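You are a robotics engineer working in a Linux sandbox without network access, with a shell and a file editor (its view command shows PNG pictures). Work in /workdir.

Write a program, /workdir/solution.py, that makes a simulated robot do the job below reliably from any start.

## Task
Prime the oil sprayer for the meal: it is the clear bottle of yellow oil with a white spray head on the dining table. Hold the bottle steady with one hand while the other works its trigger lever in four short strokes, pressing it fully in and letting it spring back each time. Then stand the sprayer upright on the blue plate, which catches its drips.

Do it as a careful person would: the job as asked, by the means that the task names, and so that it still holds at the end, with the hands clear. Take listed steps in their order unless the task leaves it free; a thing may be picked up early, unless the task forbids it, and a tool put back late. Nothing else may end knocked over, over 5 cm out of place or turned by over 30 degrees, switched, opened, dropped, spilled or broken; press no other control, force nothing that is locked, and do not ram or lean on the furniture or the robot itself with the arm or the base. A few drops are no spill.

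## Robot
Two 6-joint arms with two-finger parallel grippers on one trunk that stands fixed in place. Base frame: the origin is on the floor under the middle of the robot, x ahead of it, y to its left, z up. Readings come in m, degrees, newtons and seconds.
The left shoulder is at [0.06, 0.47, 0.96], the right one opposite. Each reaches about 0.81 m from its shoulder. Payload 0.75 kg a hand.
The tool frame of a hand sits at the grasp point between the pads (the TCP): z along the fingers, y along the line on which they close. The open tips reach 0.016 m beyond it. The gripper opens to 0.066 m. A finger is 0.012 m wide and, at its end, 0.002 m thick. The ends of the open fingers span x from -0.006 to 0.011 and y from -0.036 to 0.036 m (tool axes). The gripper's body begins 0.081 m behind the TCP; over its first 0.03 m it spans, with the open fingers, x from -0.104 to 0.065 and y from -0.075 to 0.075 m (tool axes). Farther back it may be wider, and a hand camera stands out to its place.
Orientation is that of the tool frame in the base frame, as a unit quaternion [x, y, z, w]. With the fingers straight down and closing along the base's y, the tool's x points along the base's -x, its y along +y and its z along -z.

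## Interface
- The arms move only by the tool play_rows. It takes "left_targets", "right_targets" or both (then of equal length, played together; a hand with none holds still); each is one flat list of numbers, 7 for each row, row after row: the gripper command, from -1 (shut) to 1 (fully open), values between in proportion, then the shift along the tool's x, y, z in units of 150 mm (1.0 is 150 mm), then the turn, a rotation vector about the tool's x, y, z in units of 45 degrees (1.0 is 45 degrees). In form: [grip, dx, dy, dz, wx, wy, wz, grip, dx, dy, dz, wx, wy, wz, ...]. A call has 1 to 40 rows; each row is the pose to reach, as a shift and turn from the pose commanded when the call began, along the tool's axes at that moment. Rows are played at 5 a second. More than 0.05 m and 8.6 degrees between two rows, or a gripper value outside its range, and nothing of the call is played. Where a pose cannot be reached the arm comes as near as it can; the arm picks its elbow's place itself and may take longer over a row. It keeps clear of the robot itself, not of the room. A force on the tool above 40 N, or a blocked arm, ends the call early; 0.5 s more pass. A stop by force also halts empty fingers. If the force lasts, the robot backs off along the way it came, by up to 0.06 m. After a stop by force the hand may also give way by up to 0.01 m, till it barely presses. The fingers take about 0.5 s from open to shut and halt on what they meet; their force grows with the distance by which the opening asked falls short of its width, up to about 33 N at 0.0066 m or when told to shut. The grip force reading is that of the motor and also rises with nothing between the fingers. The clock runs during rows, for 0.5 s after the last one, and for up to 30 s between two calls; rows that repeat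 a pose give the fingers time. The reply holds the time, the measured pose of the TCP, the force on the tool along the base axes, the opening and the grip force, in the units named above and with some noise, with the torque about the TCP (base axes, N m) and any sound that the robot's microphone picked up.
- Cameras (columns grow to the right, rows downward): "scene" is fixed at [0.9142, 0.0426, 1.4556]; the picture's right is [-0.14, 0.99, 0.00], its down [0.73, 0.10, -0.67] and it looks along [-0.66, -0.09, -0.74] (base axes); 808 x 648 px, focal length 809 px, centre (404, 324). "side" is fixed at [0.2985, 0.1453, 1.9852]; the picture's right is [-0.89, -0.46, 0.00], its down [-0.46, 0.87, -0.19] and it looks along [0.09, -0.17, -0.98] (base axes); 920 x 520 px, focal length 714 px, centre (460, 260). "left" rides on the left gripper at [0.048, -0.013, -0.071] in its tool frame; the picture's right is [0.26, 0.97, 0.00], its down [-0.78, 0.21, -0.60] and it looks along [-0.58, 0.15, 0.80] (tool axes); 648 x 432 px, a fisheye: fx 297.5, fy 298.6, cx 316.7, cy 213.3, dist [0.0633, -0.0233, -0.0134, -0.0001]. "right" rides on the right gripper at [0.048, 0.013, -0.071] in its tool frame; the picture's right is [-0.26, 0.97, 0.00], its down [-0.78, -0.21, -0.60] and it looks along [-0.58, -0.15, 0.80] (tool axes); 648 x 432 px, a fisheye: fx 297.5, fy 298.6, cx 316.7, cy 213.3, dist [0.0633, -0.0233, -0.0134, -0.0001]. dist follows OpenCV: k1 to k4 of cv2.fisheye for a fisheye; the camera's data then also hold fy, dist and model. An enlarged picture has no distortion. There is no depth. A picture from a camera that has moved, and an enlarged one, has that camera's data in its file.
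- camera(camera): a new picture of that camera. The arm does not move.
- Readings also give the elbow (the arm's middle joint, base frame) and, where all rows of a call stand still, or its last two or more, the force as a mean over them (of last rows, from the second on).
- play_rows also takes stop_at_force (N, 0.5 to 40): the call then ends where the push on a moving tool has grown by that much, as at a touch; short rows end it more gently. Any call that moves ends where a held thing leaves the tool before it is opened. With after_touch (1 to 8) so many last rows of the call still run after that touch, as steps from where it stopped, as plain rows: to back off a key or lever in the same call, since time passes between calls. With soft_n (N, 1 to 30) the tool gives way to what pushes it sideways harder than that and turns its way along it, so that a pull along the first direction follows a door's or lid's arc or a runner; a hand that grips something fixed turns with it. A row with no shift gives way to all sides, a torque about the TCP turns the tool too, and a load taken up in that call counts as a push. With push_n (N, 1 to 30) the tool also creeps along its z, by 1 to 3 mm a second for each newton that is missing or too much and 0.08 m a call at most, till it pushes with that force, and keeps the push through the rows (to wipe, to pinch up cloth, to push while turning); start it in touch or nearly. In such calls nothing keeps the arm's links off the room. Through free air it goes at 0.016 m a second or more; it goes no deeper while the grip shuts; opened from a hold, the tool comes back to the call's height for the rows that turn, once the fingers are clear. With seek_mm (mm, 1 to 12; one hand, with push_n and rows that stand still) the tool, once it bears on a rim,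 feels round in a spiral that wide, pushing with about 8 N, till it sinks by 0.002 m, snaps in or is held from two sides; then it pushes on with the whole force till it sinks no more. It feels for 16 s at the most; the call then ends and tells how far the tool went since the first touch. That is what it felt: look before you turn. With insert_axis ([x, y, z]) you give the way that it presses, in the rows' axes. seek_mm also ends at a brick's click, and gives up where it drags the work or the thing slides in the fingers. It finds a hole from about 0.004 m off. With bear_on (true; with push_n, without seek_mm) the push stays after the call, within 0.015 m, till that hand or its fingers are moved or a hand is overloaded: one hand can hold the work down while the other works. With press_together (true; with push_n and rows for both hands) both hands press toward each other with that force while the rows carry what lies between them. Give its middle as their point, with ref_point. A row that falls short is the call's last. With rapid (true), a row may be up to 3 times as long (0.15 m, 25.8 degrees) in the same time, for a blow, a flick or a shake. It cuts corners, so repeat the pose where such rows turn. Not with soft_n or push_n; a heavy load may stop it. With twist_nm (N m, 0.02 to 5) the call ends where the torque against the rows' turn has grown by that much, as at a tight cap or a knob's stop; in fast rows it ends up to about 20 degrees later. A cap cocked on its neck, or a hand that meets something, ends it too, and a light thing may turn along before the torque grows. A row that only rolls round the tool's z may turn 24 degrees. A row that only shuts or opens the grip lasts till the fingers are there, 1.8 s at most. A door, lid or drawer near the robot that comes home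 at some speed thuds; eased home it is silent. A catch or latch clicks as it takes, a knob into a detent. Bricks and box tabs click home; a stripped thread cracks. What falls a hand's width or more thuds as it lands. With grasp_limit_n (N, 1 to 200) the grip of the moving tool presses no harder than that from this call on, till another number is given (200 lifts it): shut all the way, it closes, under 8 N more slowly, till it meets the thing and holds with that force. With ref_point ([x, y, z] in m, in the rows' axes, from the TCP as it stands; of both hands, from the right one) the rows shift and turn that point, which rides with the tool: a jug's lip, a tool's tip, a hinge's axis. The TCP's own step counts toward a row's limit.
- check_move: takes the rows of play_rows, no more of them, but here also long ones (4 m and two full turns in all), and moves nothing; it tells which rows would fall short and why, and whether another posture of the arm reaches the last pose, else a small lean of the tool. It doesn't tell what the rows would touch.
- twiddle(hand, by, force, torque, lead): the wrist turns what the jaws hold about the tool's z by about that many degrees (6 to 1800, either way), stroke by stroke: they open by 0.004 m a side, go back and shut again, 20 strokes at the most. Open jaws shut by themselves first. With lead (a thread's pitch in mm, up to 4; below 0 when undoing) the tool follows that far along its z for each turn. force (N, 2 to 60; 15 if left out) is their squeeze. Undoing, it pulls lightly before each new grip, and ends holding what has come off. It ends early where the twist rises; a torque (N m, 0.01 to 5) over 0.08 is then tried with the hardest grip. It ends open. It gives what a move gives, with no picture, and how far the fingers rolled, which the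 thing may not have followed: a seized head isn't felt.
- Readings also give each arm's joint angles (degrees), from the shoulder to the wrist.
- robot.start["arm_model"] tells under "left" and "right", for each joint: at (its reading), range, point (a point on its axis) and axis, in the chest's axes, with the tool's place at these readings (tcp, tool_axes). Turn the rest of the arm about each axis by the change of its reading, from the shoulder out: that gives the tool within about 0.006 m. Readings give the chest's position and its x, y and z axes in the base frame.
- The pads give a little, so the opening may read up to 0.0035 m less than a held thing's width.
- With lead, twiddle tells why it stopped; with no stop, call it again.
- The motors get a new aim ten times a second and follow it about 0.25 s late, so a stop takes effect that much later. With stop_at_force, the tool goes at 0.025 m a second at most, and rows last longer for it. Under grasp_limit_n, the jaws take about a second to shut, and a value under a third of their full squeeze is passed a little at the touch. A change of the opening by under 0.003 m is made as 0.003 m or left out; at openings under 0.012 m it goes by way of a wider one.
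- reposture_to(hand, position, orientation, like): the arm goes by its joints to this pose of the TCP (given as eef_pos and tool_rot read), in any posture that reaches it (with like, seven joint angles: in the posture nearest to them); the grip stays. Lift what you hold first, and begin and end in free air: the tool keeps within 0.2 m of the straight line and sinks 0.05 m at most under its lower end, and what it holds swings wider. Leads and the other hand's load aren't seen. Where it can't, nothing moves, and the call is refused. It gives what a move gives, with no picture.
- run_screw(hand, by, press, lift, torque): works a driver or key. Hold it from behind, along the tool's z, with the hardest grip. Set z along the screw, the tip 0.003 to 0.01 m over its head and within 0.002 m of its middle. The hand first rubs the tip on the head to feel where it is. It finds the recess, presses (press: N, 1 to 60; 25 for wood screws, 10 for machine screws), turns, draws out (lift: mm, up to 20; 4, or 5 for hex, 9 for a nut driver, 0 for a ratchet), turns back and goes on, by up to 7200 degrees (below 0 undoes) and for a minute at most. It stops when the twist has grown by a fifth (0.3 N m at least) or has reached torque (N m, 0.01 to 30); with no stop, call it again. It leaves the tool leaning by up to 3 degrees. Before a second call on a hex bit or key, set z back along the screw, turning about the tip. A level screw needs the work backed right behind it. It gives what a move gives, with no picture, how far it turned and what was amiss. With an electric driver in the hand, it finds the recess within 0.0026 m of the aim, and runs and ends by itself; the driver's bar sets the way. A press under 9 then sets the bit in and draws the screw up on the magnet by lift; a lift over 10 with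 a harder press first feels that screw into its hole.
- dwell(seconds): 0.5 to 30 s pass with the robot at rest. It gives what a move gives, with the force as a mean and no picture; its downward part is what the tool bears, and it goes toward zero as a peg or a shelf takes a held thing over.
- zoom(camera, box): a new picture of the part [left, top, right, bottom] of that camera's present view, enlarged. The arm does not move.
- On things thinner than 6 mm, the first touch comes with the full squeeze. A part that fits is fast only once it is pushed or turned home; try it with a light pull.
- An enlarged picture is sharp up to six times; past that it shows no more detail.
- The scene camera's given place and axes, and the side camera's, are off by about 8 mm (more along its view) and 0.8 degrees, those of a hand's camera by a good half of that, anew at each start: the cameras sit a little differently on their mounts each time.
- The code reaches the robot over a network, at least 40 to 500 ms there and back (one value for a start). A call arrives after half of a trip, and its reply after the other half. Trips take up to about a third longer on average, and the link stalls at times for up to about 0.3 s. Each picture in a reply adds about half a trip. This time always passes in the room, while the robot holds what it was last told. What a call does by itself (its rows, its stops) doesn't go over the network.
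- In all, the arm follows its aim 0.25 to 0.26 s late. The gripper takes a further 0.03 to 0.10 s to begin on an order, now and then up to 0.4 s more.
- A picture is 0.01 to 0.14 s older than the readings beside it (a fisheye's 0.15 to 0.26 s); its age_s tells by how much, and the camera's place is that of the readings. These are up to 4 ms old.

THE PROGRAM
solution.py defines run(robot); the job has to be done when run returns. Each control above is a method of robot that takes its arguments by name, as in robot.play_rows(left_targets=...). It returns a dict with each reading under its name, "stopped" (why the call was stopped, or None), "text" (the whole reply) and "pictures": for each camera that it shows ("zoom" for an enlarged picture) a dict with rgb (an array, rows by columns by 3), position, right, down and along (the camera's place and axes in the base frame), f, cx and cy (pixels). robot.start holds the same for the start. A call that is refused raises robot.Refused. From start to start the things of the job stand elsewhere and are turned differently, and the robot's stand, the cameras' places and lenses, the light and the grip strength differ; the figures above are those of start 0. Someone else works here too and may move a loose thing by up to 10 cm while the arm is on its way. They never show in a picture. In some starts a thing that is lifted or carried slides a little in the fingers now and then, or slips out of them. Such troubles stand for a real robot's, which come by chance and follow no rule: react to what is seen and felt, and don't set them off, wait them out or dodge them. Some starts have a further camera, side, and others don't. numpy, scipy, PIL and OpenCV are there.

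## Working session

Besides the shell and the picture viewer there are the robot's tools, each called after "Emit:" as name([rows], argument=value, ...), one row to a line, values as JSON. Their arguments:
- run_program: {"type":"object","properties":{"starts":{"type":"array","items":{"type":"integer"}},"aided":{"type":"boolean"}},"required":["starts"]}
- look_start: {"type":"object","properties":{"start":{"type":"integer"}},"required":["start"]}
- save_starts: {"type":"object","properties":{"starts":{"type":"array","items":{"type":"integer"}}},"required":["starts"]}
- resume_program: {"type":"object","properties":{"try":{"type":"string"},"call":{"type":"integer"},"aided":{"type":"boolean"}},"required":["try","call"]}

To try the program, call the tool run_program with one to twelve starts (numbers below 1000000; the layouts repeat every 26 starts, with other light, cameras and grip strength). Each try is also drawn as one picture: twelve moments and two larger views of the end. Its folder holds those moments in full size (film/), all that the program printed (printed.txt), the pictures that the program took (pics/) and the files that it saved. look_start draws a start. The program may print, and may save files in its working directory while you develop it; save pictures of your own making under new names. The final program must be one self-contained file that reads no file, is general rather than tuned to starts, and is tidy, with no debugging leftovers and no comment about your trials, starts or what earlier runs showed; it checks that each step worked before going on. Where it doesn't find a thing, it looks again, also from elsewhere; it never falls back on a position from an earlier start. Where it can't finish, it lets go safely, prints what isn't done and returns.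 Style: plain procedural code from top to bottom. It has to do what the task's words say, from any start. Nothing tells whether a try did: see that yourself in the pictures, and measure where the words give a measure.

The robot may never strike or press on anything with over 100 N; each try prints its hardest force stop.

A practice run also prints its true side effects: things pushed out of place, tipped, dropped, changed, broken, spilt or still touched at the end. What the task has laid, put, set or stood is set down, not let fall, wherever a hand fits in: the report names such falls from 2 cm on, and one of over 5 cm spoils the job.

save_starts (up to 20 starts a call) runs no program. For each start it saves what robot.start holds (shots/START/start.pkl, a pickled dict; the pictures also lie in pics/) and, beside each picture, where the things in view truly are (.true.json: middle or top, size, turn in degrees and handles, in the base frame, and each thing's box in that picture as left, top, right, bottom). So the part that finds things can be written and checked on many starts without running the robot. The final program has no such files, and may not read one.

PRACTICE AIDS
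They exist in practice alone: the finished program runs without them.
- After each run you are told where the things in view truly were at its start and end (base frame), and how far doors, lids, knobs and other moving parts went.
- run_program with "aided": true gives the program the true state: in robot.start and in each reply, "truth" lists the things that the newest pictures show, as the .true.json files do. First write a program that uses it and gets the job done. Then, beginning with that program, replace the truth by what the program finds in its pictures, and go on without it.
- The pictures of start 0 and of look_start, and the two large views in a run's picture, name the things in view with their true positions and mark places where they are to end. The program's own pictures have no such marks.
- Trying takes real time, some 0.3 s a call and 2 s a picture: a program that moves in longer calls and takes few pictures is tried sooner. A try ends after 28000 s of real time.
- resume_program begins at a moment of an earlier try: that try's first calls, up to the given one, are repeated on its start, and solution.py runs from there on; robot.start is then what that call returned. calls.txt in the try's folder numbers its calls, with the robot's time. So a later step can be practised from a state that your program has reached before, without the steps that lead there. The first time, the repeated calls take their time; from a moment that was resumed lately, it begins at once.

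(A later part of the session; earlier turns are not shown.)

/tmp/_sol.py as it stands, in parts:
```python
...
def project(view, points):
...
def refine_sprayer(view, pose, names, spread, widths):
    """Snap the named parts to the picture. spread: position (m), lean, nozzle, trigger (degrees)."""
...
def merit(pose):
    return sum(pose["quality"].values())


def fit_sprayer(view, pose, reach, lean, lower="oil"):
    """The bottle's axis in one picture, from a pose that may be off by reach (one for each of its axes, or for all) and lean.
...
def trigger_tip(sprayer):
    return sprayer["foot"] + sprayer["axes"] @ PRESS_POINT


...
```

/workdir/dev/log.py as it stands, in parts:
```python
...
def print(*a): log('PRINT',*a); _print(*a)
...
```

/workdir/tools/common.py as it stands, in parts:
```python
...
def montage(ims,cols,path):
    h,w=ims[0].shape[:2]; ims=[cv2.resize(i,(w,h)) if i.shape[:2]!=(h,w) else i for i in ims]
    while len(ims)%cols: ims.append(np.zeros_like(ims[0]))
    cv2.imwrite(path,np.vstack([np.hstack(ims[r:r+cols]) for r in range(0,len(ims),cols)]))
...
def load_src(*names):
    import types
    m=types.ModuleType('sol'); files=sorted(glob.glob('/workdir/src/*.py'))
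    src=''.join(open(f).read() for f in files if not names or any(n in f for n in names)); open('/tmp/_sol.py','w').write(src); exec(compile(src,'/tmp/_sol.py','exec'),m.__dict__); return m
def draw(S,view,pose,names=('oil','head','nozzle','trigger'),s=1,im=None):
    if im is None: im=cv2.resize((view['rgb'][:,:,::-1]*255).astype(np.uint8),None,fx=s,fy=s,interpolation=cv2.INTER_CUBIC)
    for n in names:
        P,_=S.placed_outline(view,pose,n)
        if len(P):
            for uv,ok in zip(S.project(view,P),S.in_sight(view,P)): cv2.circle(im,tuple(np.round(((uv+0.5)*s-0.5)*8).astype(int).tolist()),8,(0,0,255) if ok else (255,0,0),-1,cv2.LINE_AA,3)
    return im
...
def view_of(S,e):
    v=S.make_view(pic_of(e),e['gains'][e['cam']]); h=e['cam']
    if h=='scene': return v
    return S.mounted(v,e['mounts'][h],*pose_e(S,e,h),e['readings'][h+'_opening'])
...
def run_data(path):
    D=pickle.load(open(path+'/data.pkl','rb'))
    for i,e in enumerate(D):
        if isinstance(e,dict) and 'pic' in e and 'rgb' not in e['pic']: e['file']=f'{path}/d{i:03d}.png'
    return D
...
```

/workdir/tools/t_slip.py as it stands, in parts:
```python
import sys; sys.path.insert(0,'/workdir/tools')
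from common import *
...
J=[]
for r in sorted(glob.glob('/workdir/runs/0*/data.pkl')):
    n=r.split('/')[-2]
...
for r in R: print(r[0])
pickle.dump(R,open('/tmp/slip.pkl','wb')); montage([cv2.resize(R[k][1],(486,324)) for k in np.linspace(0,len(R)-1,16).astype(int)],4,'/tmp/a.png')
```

```bash
cd /workdir; export OMP_NUM_THREADS=1 OPENBLAS_NUM_THREADS=1; grep -n -B12 -A6 "STOPPED reposture" runs/035_start13/log.txt | grep -v "left_\|right_\|chest" | cut -c1-200 | head -70; grep -n "^plan" runs/035_start13/log.txt | cut -c1-200; grep -A22 ">approach_trigger" runs/035_start1/log.txt | grep -v "left_\|right_\|chest" | cut -c1-175 | head -64
```

```text
113-  search_sprayer [34] None
114-  search_sprayer [35] foot [0.5101 0.0488 0.7934] lean [-4.5  1.1] nz 0.0 q [0.75, 0.79, 1.78]
115-  search_plate [0.47 0.3  0.75] 0.20 true [0.49, 0.236, 0.761]
116-  search_plate [0.56  0.232 0.75 ] 0.38 true [0.49, 0.236, 0.761]
117-<survey None
118->prime #73
119-  >approach_trigger #73 right -96.356
120-    travel r [ 0.64  -0.365  1.234] F[3 0 6] o0.066 err [0.  0.1 0.6] q[16.9, 22.9, 0.0, 39.7, -21.5, 67.4, -26.6] t165.9
121-    travel r [ 0.705 -0.288  1.353] F[-18 -10  -5] o0.066 err [ 0.8 -1.4 -1.2] q[20.8, 32.5, 0.0, 31.5, -53.0, 22.0, 9.4] t167.9
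122-    travel r [ 0.705 -0.288  1.353] F[-18 -10  -5] o0.066 err [ 0.8 -1.4 -1.2] q[20.8, 32.5, 0.0, 31.5, -53.0, 22.0, 9.4] t167.9
123-    travel r [ 0.544 -0.018  1.162] F[-16  -8  -6] o0.066 err [ 0.5  0.3 -1.2] q[28.4, 50.6, 0.0, 17.3, -117.0, -71.0, 82.4] t170.8
124-    travel r [ 0.544 -0.018  1.162] F[-16  -8  -6] o0.066 err [ 0.5  0.3 -1.2] q[28.4, 50.6, 0.0, 17.3, -117.0, -71.0, 82.4] t170.8
125:    STOPPED reposture_to stopped (right hand): the force on the tool passed its limit at 40 N (the readings are from after the stop); the commanded pose is now the measured one | t: 171.8
--
201-  search_sprayer [53] None
202-  search_sprayer [54] foot [0.5597 0.0374 0.7895] lean [-3.9  0. ] nz 0.0 q [0.78, 0.81, 1.84]
203-  search_plate [0.548 0.204 0.75 ] 0.27 true [0.49, 0.236, 0.761]
204-  search_plate [0.556 0.294 0.75 ] 0.20 true [0.49, 0.236, 0.761]
205-<survey None
206->prime #122
207-  >approach_trigger #122 right -89.952
208-    travel r [ 0.643 -0.374  1.233] F[-16  -6 -10] o0.066 err [-1.1  0.3 -0.5] q[15.9, 23.2, 0.0, 39.5, -21.5, 67.3, -26.3] t275.6
209-    travel r [ 0.713 -0.31   1.354] F[-20 -12  -5] o0.066 err [ 0.5 -2.  -1.4] q[18.9, 33.7, 0.0, 29.7, -53.5, 21.9, 10.8] t277.7
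210-    travel r [ 0.713 -0.31   1.354] F[-20 -12  -5] o0.066 err [ 0.5 -2.  -1.4] q[18.9, 33.7, 0.0, 29.7, -53.5, 21.9, 10.8] t277.7
211-    travel r [ 0.576 -0.046  1.168] F[-11  -5  -2] o0.066 err [-1.3 -0.2  5.3] q[24.9, 50.8, 0.0, 17.2, -116.0, -68.4, 81.3] t280.5
212-    travel r [ 0.576 -0.046  1.168] F[-11  -5  -2] o0.066 err [-1.3 -0.2  5.3] q[24.9, 50.8, 0.0, 17.2, -116.0, -68.4, 81.3] t280.5
213:    STOPPED reposture_to stopped (right hand): the force on the tool passed its limit at 40 N (the readings are from after the stop); the commanded pose is now the measured one | t: 282.2
9:plan_grasp namespace(hand='right', grasp=(20), foot=array([ 0.508, -0.002,  0.75 ]), direction=(20), final=False, cost=(4.461507471049261))
71:plan_grasp namespace(hand='left', grasp=(-20), foot=array([0.483, 0.073, 0.75 ]), direction=(-80.0), final=True, cost=(1.7887879474868296))
162:plan_grasp namespace(hand='left', grasp=(-85), foot=array([0.53228718, 0.05451839, 0.75      ]), direction=(-85.0), final=True, cost=(2.8306685415526456))
250:plan_grasp namespace(hand='left', grasp=(-80), foot=array([0.483, 0.073, 0.75 ]), direction=(-80.0), final=True, cost=(1.789621187798221))
415:plan_grasp namespace(hand='left', grasp=(-80), foot=array([0.508, 0.248, 0.75 ]), direction=(-85), final=True, cost=(0.0824126706108424))
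497:plan_grasp namespace(hand='left', grasp=(-65), foot=array([0.508, 0.248, 0.75 ]), direction=(-85), final=True, cost=(0.0824126706108424))
582:plan_grasp namespace(hand='left', grasp=(0), foot=array([0.506, 0.246, 0.75 ]), direction=(-85), final=True, cost=(0.078735350200057))
  >approach_trigger #76 left 80.804
    travel l [0.478 0.042 1.145] F[-20  10  -7] o0.0659 err [ 0.8 -0.1  0.2] q[29.2, 29.5, 0.0, 55.5, -115.1, -69.9, 73.0] t155.1
    travel l [0.44  0.064 0.947] F[ 2 -2  5] o0.0659 err [ 2.1  0.2 -0.6] q[29.1, 36.1, 0.0, 77.3, -115.4, -70.2, 73.4] t156.3
    fit [37] foot [ 0.4054 -0.0605  0.7961] lean [-3.8 -5. ] nz 158.0 q [0.75, 0.53, 1.56]
    drive l [0.394 0.035 0.956] F[-5  2 -2] o0.0659 err [-1.9 -0.2 -1.4] [ 0.2  0.3 -0.1] t160.8 [true (0.411,-0.073,0.796) nz 164 tilt 2 trig -0.0]
    fit [38] foot [ 0.4097 -0.0712  0.7624] lean [-3.2 -1.1] nz 158.0 q [0.68, 0.53, 0.88]
    drive l [0.401 0.032 0.927] F[ 3 -4 -1] o0.0659 err [-0.4 -1.9  0.2] [-0.2 -0.1 -0.3] t163.6 [true (0.411,-0.073,0.796) nz 164 tilt 2 trig -0.0]
    fit [39] foot [ 0.4056 -0.081   0.7671] lean [-2.3  1.5] nz 158.0 q [0.76, 0.47, 0.78]
    sight_trigger [39] foot [ 0.406  -0.0817  0.7669] lean [-2.4  2.3] nz 157.9 q [0.09, 0.79, 0.49, 0.21, 0.38]
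    set_grip l [0.401 0.032 0.925] F[10 -5 -4] o0.0 [true (0.411,-0.073,0.797) nz 164 tilt 2 trig -0.0]
    drive l [ 0.327 -0.004  0.942] F[ 4 -1 -3] o0.0 err [-1.   0.1  2.6] [-0.3 -0.2 -0.4] t168.9 [true (0.411,-0.073,0.797) nz 164 tilt 2 trig -0.0]
  <approach_trigger [ 0.3158 -0.0572  0.941 ]
  trigger_angle 1.5117385758567572 grip point in tool [3.  0.  1.2] axis [-55.2   0.1 -15.5] nozzle 82.4 [true (0.411,-0.073,0.797) nz 164 tilt 2 trig -0.0] [40] push 8.0 F [5
  drive l [ 0.315 -0.058  0.945] F[-2  4  1] o0.0 err [-0.  -0.6  4. ] [-0.4 -0.1  0.1] t172.2 [true (0.411,-0.073,0.797) nz 164 tilt 2 trig -0.0]
  drive l [ 0.314 -0.057  0.939] F[-6  7 -1] o0.0 err [-0.8  0.2 -1.4] [ 0.4  0.1 -0.3] t174.0 [true (0.411,-0.073,0.797) nz 164 tilt 2 trig -0.0]
  travel l [ 0.314 -0.058  0.939] F[-3  2  0] o0.0 err [-0.  -0.1  0.1] q[46.8, 39.0, 0.0, 90.3, -78.1, -63.9, 40.8] t174.8
  >stroke #89 left 1.0
    trigger_angle 1.277163076526044 grip point in tool [3.1 0.1 1.1] axis [-55.2   0.1 -15.3] nozzle 82.2 [true (0.410,-0.073,0.796) nz 164 tilt 3 trig -0.0] [41] push 8.0 F [
    trigger_angle 1.1537667764008852 grip point in tool [2.9 0.  1.3] axis [-55.2   0.2 -15.4] nozzle 81.9 [true (0.411,-0.073,0.796) nz 164 tilt 3 trig -0.0] [42] push 12.5 F
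PRINT Starting again: the trigger does not go fully in
>withdraw #94 left
  drive l [ 0.302 -0.053  0.939] F[ 2 -3 -1] o0.0 err [-1.3 -0.5 -1.4] [ 0.2  0.  -0.7] t183.0 [true (0.410,-0.074,0.796) nz 164 tilt 2 trig -0.0]
  drive l [0.334 0.032 0.94 ] F[ 3 -4 -3] o0.0 err [ 1.2 -0.7  0.2] [-0.2  0.1  0.1] t186.4 [true (0.411,-0.074,0.797) nz 164 tilt 2 trig -0.0]
--
  >approach_trigger #142 right -96.027
    travel r [ 0.591 -0.177  1.419] F[-10 -10   0] o0.0659 err [-0.1 -1.8  1.4] q[31.6, 17.2, 0.0, 48.5, -60.7, 9.5, 47.7] t276.4
    travel r [ 0.581 -0.064  1.146] F[-9 -3 -1] o0.0659 err [ 1.9  0.5 -6.2] q[23.1, 53.0, 0.0, 14.6, -117.8, -73.8, 83.1] t278.8
    travel r [ 0.581 -0.064  1.146] F[-9 -3 -1] o0.0659 err [ 1.9  0.5 -6.2] q[23.1, 53.0, 0.0, 14.6, -117.8, -73.8, 83.1] t278.8
    travel r [ 0.54  -0.081  0.943] F[28 10 -2] o0.0659 err [ 0.6 -0.4 -4.9] q[23.1, 50.5, 0.0, 51.3, -118.6, -75.2, 85.1] t280.4
    fit [61] foot [0.5075 0.0261 0.8002] lean [ 4.3 -1.5] nz 179.6 q [0.66, 0.64, 1.67]
    drive r [ 0.507 -0.074  0.97 ] F[-2  0 -3] o0.0659 err [-0.4  0.1 -0. ] [-0.2  0.1 -0.6] t284.7 [true (0.530,0.034,0.791) nz 177 tilt 2 trig -0.0]
    fit [62] foot [0.5363 0.0216 0.8212] lean [ 0.7 -1.2] nz 179.6 q [0.91, 0.67, 0.93]
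    drive r [ 0.525 -0.073  0.996] F[-4 -1 -1] o0.0659 err [-0.5  0.5  7.1] [ 0.5 -0.8  0.2] t287.2 [true (0.530,0.034,0.791) nz 177 tilt 2 trig -0.0]
    drive r [ 0.525 -0.073  0.991] F[-12  -6  -1] o0.0659 err [-0.3  0.5  1.4] [-0.  -0.2  0.1] t289.0 [true (0.530,0.034,0.791) nz 177 tilt 2 trig -0.0]
    fit [63] foot [0.534  0.0214 0.8217] lean [ 0.7 -0.4] nz 179.7 q [0.96, 0.66, 1.04]
    sight_trigger [63] foot [0.5344 0.0227 0.8219] lean [ 0.6 -0.7] nz 179.3 q [0.17, 0.97, 0.66, 0.63, 0.39]
    set_grip r [ 0.525 -0.073  0.991] F[-12  -4   0] o0.0 [true (0.530,0.034,0.791) nz 177 tilt 2 trig -0.0]
    drive r [ 0.453 -0.027  0.996] F[-1  0 -2] o0.0 err [-1.3  0.6 -4.1] [-0.4 -0.   0.2] t294.4 [true (0.530,0.034,0.792) nz 177 tilt 2 trig -0.0]
    drive r [ 0.455 -0.027  1.002] F[-3 -2 -3] o0.0 err [0.6 1.2 1.6] [ 0.4  0.1 -0. ] t296.4 [true (0.530,0.034,0.792) nz 177 tilt 2 trig -0.0]
  <approach_trigger [0.4494 0.027  1.0013]
  trigger_angle 0.49041459462637826 grip point in tool [ 1.5 -0.3  2.3] axis [-54.8  -0.2 -16.9] nozzle -96.7 [true (0.530,0.034,0.792) nz 177 tilt 2 trig -0.0] [64] push 8.0 
  drive r [0.447 0.03  1.004] F[6 2 0] o0.0 err [-2.4 -0.6  2.6] [ 0.2 -0.3  0. ] t299.7 [true (0.530,0.035,0.792) nz 177 tilt 2 trig -0.0]
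  drive r [0.45  0.031 1.003] F[3 1 0] o0.0 err [0.5 0.6 1.6] [-0.1  0.1 -0. ] t301.6 [true (0.530,0.035,0.792) nz 177 tilt 2 trig -0.0]
  travel r [0.45  0.031 1.003] F[-3 -2 -1] o0.0 err [-0.  0.  0.] q[35.5, 43.3, 0.0, 67.5, -89.4, -65.1, 65.1] t302.4
  >stroke #158 right -1.0
    fit [65] foot [0.5309 0.0321 0.7923] lean [-1.5  1.4] nz 179.4 q [0.61, 0.4, 1.08]
    trigger_angle 5.554136671511647 grip point in tool [ 1.4 -0.2  2.2] axis [-54.7  -0.1 -16.9] nozzle -98.6 [true (0.535,0.038,0.792) nz 179 tilt 3 trig 4.9] [65] push 8.0 F
--
  >approach_trigger #220 right -105.255
    travel r [ 0.59  -0.17   1.412] F[-12 -11  -2] o0.0659 err [-0.2 -1.4  1. ] q[32.4, 17.5, 0.0, 48.8, -59.7, 10.2, 47.2] t407.2
    travel r [ 0.574 -0.052  1.147] F[-13  -4  -2] o0.0659 err [ 1.2 -0.2 -1.6] q[24.3, 52.2, 0.0, 16.3, -117.6, -72.8, 83.2] t409.7
    travel r [ 0.574 -0.052  1.147] F[-13  -4  -2] o0.0659 err [ 1.2 -0.2 -1.6] q[24.3, 52.2, 0.0, 16.3, -117.6, -72.8, 83.2] t409.7
    travel r [ 0.54  -0.068  0.94 ] F[27 12 -3] o0.0659 err [ 1.2  0.2 -5.9] q[24.4, 52.0, 0.0, 48.8, -119.0, -74.4, 86.5] t411.2
    fit [90] foot [0.5084 0.0315 0.7977] lean [ 4.8 -3.4] nz 170.6 q [0.67, 0.67, 1.59]
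    drive r [ 0.511 -0.072  0.967] F[10  3 -3] o0.0659 err [-0.3 -1.8 -1.2] [-0.2  0.2 -0.3] t415.3 [true (0.533,0.037,0.796) nz 176 tilt 0 trig -0.0]
    fit [91] foot [0.5392 0.0295 0.8255] lean [ 0.5 -3.6] nz 170.6 q [0.93, 0.61, 0.92]
    drive r [ 0.529 -0.069  0.997] F[13  6  0] o0.0659 err [ 1.1 -0.5  4.7] [ 0.5 -0.2 -0.1] t418.0 [true (0.533,0.037,0.796) nz 176 tilt 0 trig -0.0]
    drive r [ 0.528 -0.069  0.994] F[-11  -5  -3] o0.0659 err [-0.2 -0.3  1.5] [-0.1  0.1  0.2] t419.8 [true (0.533,0.037,0.796) nz 176 tilt 0 trig -0.0]
    fit [92] foot [0.536  0.024  0.8252] lean [ 0.7 -1.6] nz 170.6 q [0.93, 0.66, 1.03]
    sight_trigger [92] foot [0.5368 0.0288 0.826 ] lean [ 0.4 -3.2] nz 171.2 q [0.13, 0.93, 0.41, 0.63, 0.41]
    set_grip r [ 0.528 -0.069  0.995] F[-5 -1 -2] o0.0 [true (0.533,0.037,0.796) nz 176 tilt 0 trig -0.0]
    drive r [ 0.458 -0.023  0.998] F[ 2  1 -3] o0.0 err [-0.4  0.1 -0.5] [ 0.1  0.3 -0.1] t425.2 [true (0.533,0.037,0.796) nz 176 tilt 0 trig -0.0]
  <approach_trigger [0.4517 0.0318 1.0013]
  trigger_angle 0.4937423905046099 grip point in tool [-1.9 -0.1  0.7] axis [-55.1  -0.1 -15.8] nozzle -98.0 [true (0.533,0.037,0.796) nz 176 tilt 0 trig -0.0] [93] push 8.0 F
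```

```bash
cd /workdir; cat > tools/pv.py <<'EOF'
# pv.py run:idx ... : raw pictures
import sys; sys.path.insert(0,'/workdir/tools')
from common import *
ims=[]
for a in sys.argv[1:]:
    r,i=a.split(':'); im=cv2.imread(f'/workdir/runs/{r}/d{int(i):03d}.png'); cv2.putText(im,a,(5,20),0,.6,(0,255,0),2); ims.append(im)
montage(ims,min(2 if len(ims)<5 else 3,len(ims)),'/tmp/a.png')
EOF
python3 tools/pv.py 035_start1:39 035_start1:42 035_start1:70 035_start1:100 035_start1:150 035_start8:23 035_start8:51 035_start5:38 035_start5:46
```

```text
(no output)
```

View /tmp/a.png

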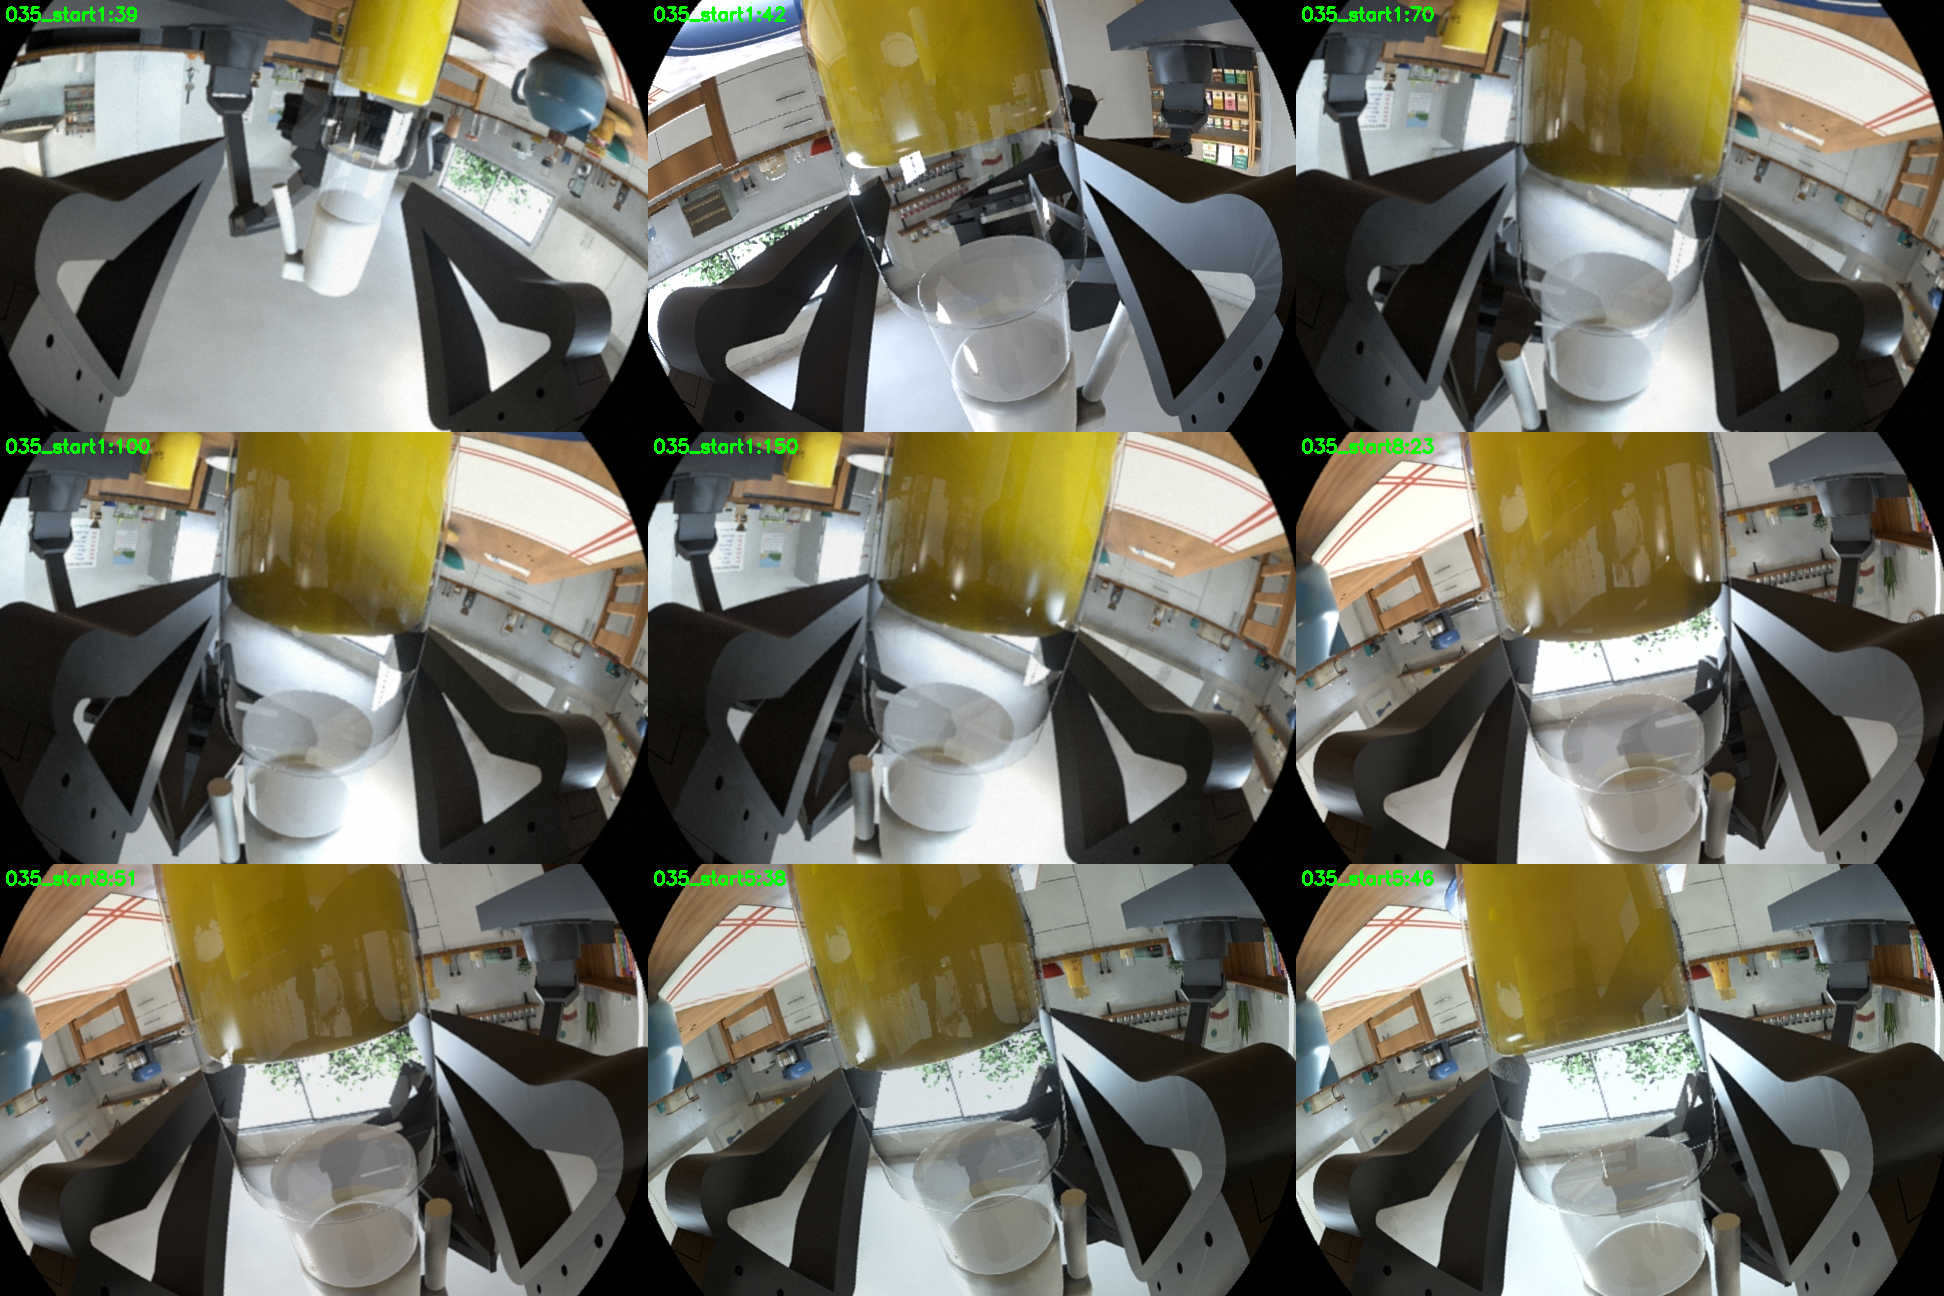

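```bash
cd /workdir; export OMP_NUM_THREADS=1 OPENBLAS_NUM_THREADS=1; cat > tools/t_near.py <<'EOF'
import sys; sys.path.insert(0,'/workdir/tools')
from common import *
from multiprocessing import Pool
S=load_src(); np.set_printoptions(suppress=True,linewidth=200,precision=1)
J=[]
for r in sorted(glob.glob('/workdir/runs/0*/data.pkl')):
    n=r.split('/')[-2]
    if int(n[:3])<int(sys.argv[1]): continue
    D=run_data(r[:-9]); J+=[(n,i,e) for i,e in enumerate(D) if e['tag'].endswith('approach_trigger') and e.get('fits') and e['fits'][0]['args'][0]<.05][:7]
def one(j):
    n,i,e=j; v=view_of(S,e); st=e['fits'][0]['start']; R=st['axes']; out=[]; ims=[]; Q=[]
    for lower in('oil','neck'):
        q=S.fit_sprayer(v,st,.03,9,lower); q2=S.refine_sprayer(v,q,list(S.CUES),(0.004,3,1,0.01),[4,3,2,2]); Q.append(q2)
        out.append(f"m{S.merit(q):.1f}/{S.merit(q2):.1f} tip{(S.trigger_tip(q2)-S.trigger_tip(st))@R*1e3} lean{np.degrees(q2['axes'][:,2]@R)[:2]} q{np.array([q2['quality'].get(k,0) for k in S.CUES])}")
        im=draw(S,v,q2,list(S.CUES),2); c=np.clip(2*S.project(v,q2['foot']+[0,0,.14]).astype(int),[200,300],2*v['size']-[200,300]); im=im[c[1]-300:c[1]+300,c[0]-200:c[0]+200].copy(); cv2.putText(im,f'{n}:{i} {lower}',(5,20),0,.6,(0,255,0),2); ims.append(im)
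    return f"{n}:{i} "+' | '.join(out),ims,np.linalg.norm(S.trigger_tip(Q[0])-S.trigger_tip(Q[1]))
with Pool(2) as pool: R=pool.map(one,J)
for r in R: print(r[0],f'd{r[2]*1e3:.0f}')
pickle.dump(R,open('/tmp/near.pkl','wb')); R.sort(key=lambda r:-r[2]); montage([cv2.resize(i,(320,480)) for r in R[:9] for i in r[1]],6,'/tmp/a.png')
EOF
python3 tools/t_near.py 32
```

```text
032_start11:46 m2.6/3.5 tip[-2.8 -2.9  3.1] lean[-5.9 -2.1] q[0.6 0.8 0.6 0.9 0.5] | m2.4/3.5 tip[-2.8 -2.6  2.7] lean[-5.7 -2.4] q[0.5 0.8 0.6 0.9 0.5] d0
032_start11:47 m2.3/2.7 tip[ 0.1 -0.4  0.3] lean[-7.8  2.9] q[0.4 0.5 0.7 0.5 0.7] | m2.3/3.3 tip[-0.  -1.7  2.4] lean[-5.1 -5. ] q[0.3 0.8 0.7 0.9 0.7] d3
032_start14:20 m2.2/3.0 tip[ 0.2 -0.4  0.2] lean[ 2.5 -0. ] q[0.4 0.9 0.6 0.8 0.4] | m2.4/3.1 tip[-0.7  1.7 -1.4] lean[ 3.2 -1.3] q[0.4 0.8 0.7 0.8 0.4] d3
032_start15:40 m1.8/1.2 tip[-43.2   4.7 -18.5] lean[-5.9 15.3] q[0.6 0.3 0.3 0.  0. ] | m2.4/2.4 tip[  7.3  -3.6 -30.9] lean[-1.8  7.2] q[0.  0.8 0.6 0.6 0.4] d53
032_start15:59 m0.6/0.8 tip[ 7.8 12.3 -0.7] lean[-0.2  4.5] q[0.  0.1 0.3 0.1 0.4] | m2.5/2.9 tip[ 10.2  -8.6 -30.8] lean[-0.2  6.4] q[0.  0.9 0.5 0.8 0.6] d37
032_start15:80 m0.9/1.3 tip[  7.9  14.2 -21.1] lean[ 0.5 -5.6] q[0.1 0.4 0.4 0.4 0.1] | m2.2/2.8 tip[ 10.2  -4.4 -26.7] lean[-0.7  5.4] q[0.  0.9 0.4 0.9 0.6] d20
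032_start15:98 m1.0/1.0 tip[  4.   12.4 -10.5] lean[0.  1.3] q[0.  0.3 0.5 0.  0.1] | m2.2/2.7 tip[  6.5  -4.4 -17.1] lean[-0.   3.9] q[0.  0.9 0.3 0.9 0.6] d18
032_start15:117 m1.0/1.2 tip[  8.6  14.8 -18.3] lean[-0.2 -0.2] q[0.  0.4 0.5 0.1 0.2] | m2.4/2.8 tip[ 11.2  -6.2 -26.2] lean[-0.4  5.2] q[0.  0.9 0.4 0.9 0.6] d23
032_start15:136 m1.0/1.5 tip[  6.4  13.5 -22. ] lean[-0.  -4.7] q[0.  0.4 0.6 0.4 0.2] | m2.3/2.8 tip[  9.2  -6.  -28. ] lean[-0.9  5.9] q[0.  0.9 0.5 0.7 0.7] d21
032_start15:241 m0.8/2.1 tip[ 11.8   4.7 -22. ] lean[ -2.9 -11.1] q[0.  0.5 0.5 0.5 0.7] | m2.3/2.9 tip[  9.7  -6.4 -26.7] lean[-0.5  5.5] q[0.  0.9 0.4 0.9 0.7] d12
032_start17:43 m2.7/3.4 tip[-0.  0. -0.] lean[3.3 0.6] q[0.9 0.8 0.4 0.6 0.7] | m2.1/2.9 tip[ 0.  -1.1 -0.2] lean[3.1 1.5] q[0.4 0.8 0.4 0.5 0.7] d1
032_start17:70 m2.8/3.3 tip[0. 0. 0.] lean[3.1 1.5] q[0.9 0.7 0.4 0.7 0.7] | m2.1/3.1 tip[-0.  -0.3 -0. ] lean[3.1 1.9] q[0.6 0.7 0.4 0.7 0.7] d0
032_start7:47 m2.6/3.5 tip[ 1.1 -0.1 -0.6] lean[-0.7  5.5] q[0.7 0.8 0.4 0.8 0.8] | m2.1/3.5 tip[ 1.1 -0.4 -0.6] lean[-0.8  5.9] q[0.7 0.8 0.4 0.8 0.8] d0
032_start7:48 m2.5/3.4 tip[ 0. -0. -0.] lean[-0.6  5.3] q[0.8 0.8 0.4 0.7 0.7] | m2.2/3.2 tip[-0.  -0.4  0. ] lean[-0.8  6.1] q[0.6 0.8 0.4 0.6 0.7] d0
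032_start7:73 m2.6/3.2 tip[ 0.8 -0.3 -0.4] lean[1.  4.2] q[0.7 0.7 0.3 0.7 0.8] | m2.1/3.1 tip[ 0.7 -0.4 -0.5] lean[1.  4.5] q[0.6 0.7 0.3 0.7 0.8] d0
032_start7:74 m2.5/3.3 tip[-0. -0.  0.] lean[1.2 3.8] q[0.8 0.8 0.3 0.6 0.8] | m2.2/3.2 tip[-0.  -0.3 -0. ] lean[1.1 4.4] q[0.6 0.8 0.3 0.7 0.8] d0
032_start9:57 m2.5/3.4 tip[0.1 0.1 0.4] lean[-1.9  4.5] q[0.7 0.9 0.5 0.6 0.7] | m2.3/3.1 tip[0.  1.4 0.1] lean[-2.3  2.5] q[0.3 0.9 0.5 0.7 0.6] d1
032_start9:90 m2.5/3.1 tip[ 0. -0. -0.] lean[-1.3  2.8] q[0.7 0.6 0.5 0.6 0.7] | m2.4/3.1 tip[0.1 0.1 0.6] lean[-1.6  0.6] q[0.4 0.9 0.5 0.6 0.6] d1
034_start11:33 m2.4/3.1 tip[ 0.2 -0.8  0.3] lean[-5.5 -2. ] q[0.5 0.8 0.5 0.9 0.5] | m2.3/3.2 tip[-0.1  0.7 -0.9] lean[-5.  -3.1] q[0.4 0.8 0.6 0.9 0.5] d2
034_start15:37 m1.4/1.4 tip[-29.7 -10.1  -2.7] lean[8.1 6.2] q[0.6 0.2 0.1 0.5 0.1] | m2.4/2.5 tip[-0.7 -2.9  0.8] lean[-1.7  7.8] q[0.  0.9 0.6 0.6 0.4] d30
034_start15:38 m2.7/3.4 tip[-0.1  0.8  0.1] lean[-0.3  4.5] q[0.8 0.7 0.4 0.8 0.7] | m2.1/3.3 tip[-0.   0.3  0.1] lean[-0.5  5.1] q[0.8 0.7 0.4 0.8 0.7] d0
034_start17:44 m2.9/3.2 tip[0.  3.6 1.4] lean[3.5 0.2] q[0.9 0.7 0.4 0.6 0.6] | m2.1/3.1 tip[-0.   3.   1.2] lean[3.4 0.7] q[0.8 0.7 0.4 0.6 0.6] d1
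034_start7:45 m2.5/3.0 tip[ 1.2 -1.4 -4.1] lean[0.1 1.2] q[0.6 0.5 0.4 0.6 0.8] | m2.1/3.3 tip[ 1.1 -1.7 -2.2] lean[-0.2  6.8] q[0.5 0.8 0.4 0.8 0.8] d2
034_start7:46 m2.5/3.4 tip[0.  0.5 0.1] lean[-0.  6.] q[0.8 0.7 0.4 0.7 0.8] | m2.0/3.2 tip[0. 0. 0.] lean[-0.1  6.6] q[0.6 0.8 0.4 0.6 0.8] d1
035_start0:15 m2.8/3.3 tip[-0.  0. -0.] lean[ 0.7 -1. ] q[0.9 0.8 0.4 0.5 0.7] | m2.1/3.2 tip[ 0. -0. -0.] lean[ 0.6 -1. ] q[0.9 0.8 0.4 0.5 0.7] d0
035_start0:44 m2.7/3.2 tip[-0.6  6.   2.8] lean[ 1.  -0.1] q[0.9 0.7 0.4 0.6 0.6] | m2.0/2.7 tip[-0.  0.  0.] lean[0.6 3.2] q[0.2 0.7 0.6 0.7 0.6] d7
035_start1:38 m2.3/2.8 tip[ 0.1  1.3 32.6] lean[3.2 3. ] q[0.6 0.6 0.4 0.5 0.8] | m2.0/1.4 tip[ 1.1 -3.9 -2.1] lean[0.4 2.6] q[0.  0.7 0.4 0.1 0.2] d35
035_start1:39 m2.7/3.1 tip[ 1.4 -0.4 33. ] lean[2.5 4.1] q[0.7 0.7 0.5 0.6 0.6] | m2.0/1.2 tip[-1.4  3.3 -5.7] lean[ 4.3 -4.8] q[0.  0.5 0.5 0.1 0.1] d39
035_start1:62 m2.7/3.2 tip[-2.5 -0.3  0.5] lean[-0.2  2.4] q[0.7 0.8 0.4 0.5 0.8] | m2.5/3.2 tip[-2.5  0.   0.4] lean[-0.2  2.2] q[0.7 0.9 0.4 0.5 0.7] d0
035_start1:63 m2.9/3.0 tip[-0.2 -1.9  0.1] lean[0.  4.7] q[0.7 0.6 0.6 0.4 0.6] | m2.7/2.8 tip[ 0.  0. -0.] lean[-0.6  0.7] q[0.2 1.  0.7 0.6 0.4] d2
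035_start1:91 m2.8/3.3 tip[-2.4 -0.2 -0.2] lean[-0.6  4.9] q[0.6 0.9 0.4 0.8 0.6] | m2.5/3.2 tip[-2.5  0.4 -0.5] lean[-0.7  4.5] q[0.5 0.9 0.4 0.8 0.6] d1
035_start1:92 m2.6/2.7 tip[ 0.2 -1.1  1. ] lean[-1.   5.4] q[0.4 1.  0.5 0.4 0.4] | m2.6/2.5 tip[-0.  0. -0.] lean[-0.9  3.1] q[0.1 0.9 0.4 0.6 0.4] d1
035_start1:143 m2.8/3.4 tip[-1.8 -1.9  0.6] lean[1.9 5.5] q[0.8 0.9 0.3 0.7 0.7] | m2.4/2.6 tip[-1.5  3.1 -2.2] lean[0.6 1.1] q[0.3 0.8 0.7 0.4 0.5] d6
035_start10:93 m2.8/2.7 tip[-1.   1.5 -1. ] lean[-2.8 -1.8] q[0.8 0.6 0.4 0.2 0.7] | m2.3/2.8 tip[-0.9  0.7 -1.3] lean[-3.  -1.2] q[0.7 0.8 0.4 0.3 0.7] d1
035_start10:94 m2.9/2.7 tip[-0.2  0.8 -0.1] lean[-2.9 -3.1] q[0.9 0.6 0.4 0.1 0.6] | m2.3/2.1 tip[ 0. -0. -0.] lean[-3.4 -0.7] q[0.2 0.9 0.4 0.2 0.5] d1
035_start12:45 m2.6/3.0 tip[-0.   0.1 -0. ] lean[1.2 1.1] q[0.7 0.8 0.4 0.3 0.7] | m2.3/2.9 tip[ 0. -0. -0.] lean[1.2 1.4] q[0.6 0.8 0.4 0.3 0.7] d0
035_start13:75 m2.6/3.0 tip[-0.2  2.8 -0.8] lean[-3.6 -3.8] q[0.7 0.8 0.5 0.6 0.4] | m2.1/2.9 tip[-0.3  2.7 -0.6] lean[-3.6 -3.9] q[0.7 0.8 0.5 0.6 0.4] d0
035_start13:76 m2.3/3.1 tip[ 0.6 -2.2  0.3] lean[-2.5 -2.4] q[0.7 0.8 0.3 0.8 0.6] | m2.1/2.5 tip[ 0.2  4.2 -2.2] lean[-3.4 -5.8] q[0.2 0.9 0.6 0.4 0.5] d7
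035_start2:18 m2.7/3.2 tip[ 0.  -0.3  0.2] lean[-0.2 -4.4] q[0.7 0.9 0.5 0.8 0.4] | m2.4/3.2 tip[ 0.  -0.1  0. ] lean[-0.1 -4.6] q[0.7 0.9 0.5 0.8 0.4] d0
035_start3:17 m2.6/3.2 tip[-0.   0.1 -0.6] lean[-1.6 -2.5] q[0.7 0.7 0.3 0.8 0.8] | m1.9/2.8 tip[-0. -0. -0.] lean[-1.1  1.9] q[0.3 0.8 0.3 0.8 0.6] d1
035_start4:34 m2.7/3.4 tip[-0.2  5.8  2.9] lean[ 0.2 -0.1] q[0.9 0.8 0.3 0.8 0.6] | m2.0/2.6 tip[ 0. -0. -0.] lean[-0.3  4. ] q[0.1 0.7 0.6 0.6 0.6] d6
035_start5:36 m2.7/3.3 tip[ 0.  -0.2 -0.6] lean[ 0.9 -3.6] q[0.9 0.6 0.4 0.8 0.6] | m2.2/3.0 tip[ 0. -0. -0.] lean[ 0.5 -2. ] q[0.6 0.7 0.4 0.6 0.7] d1
035_start6:15 m2.8/3.5 tip[-0.   0.1  0. ] lean[ 2.5 -3.2] q[0.8 0.8 0.5 0.7 0.7] | m2.2/3.2 tip[-0.  -0.2 -0. ] lean[ 2.5 -2.9] q[0.7 0.8 0.5 0.7 0.6] d0
035_start8:16 m2.8/3.4 tip[ 0.5  3.4 -0.2] lean[-5.4 -4. ] q[0.9 0.6 0.4 0.8 0.7] | m2.4/3.2 tip[ 0.4  3.  -0.2] lean[-5.5 -3.1] q[0.6 0.7 0.4 0.8 0.7] d0
035_start8:45 m2.9/3.3 tip[ 0.1  0.5 -0. ] lean[-4.7 -5. ] q[0.9 0.6 0.4 0.7 0.7] | m2.3/3.3 tip[ 0. -0. -0.] lean[-4.7 -4.4] q[0.9 0.8 0.3 0.7 0.7] d1
```

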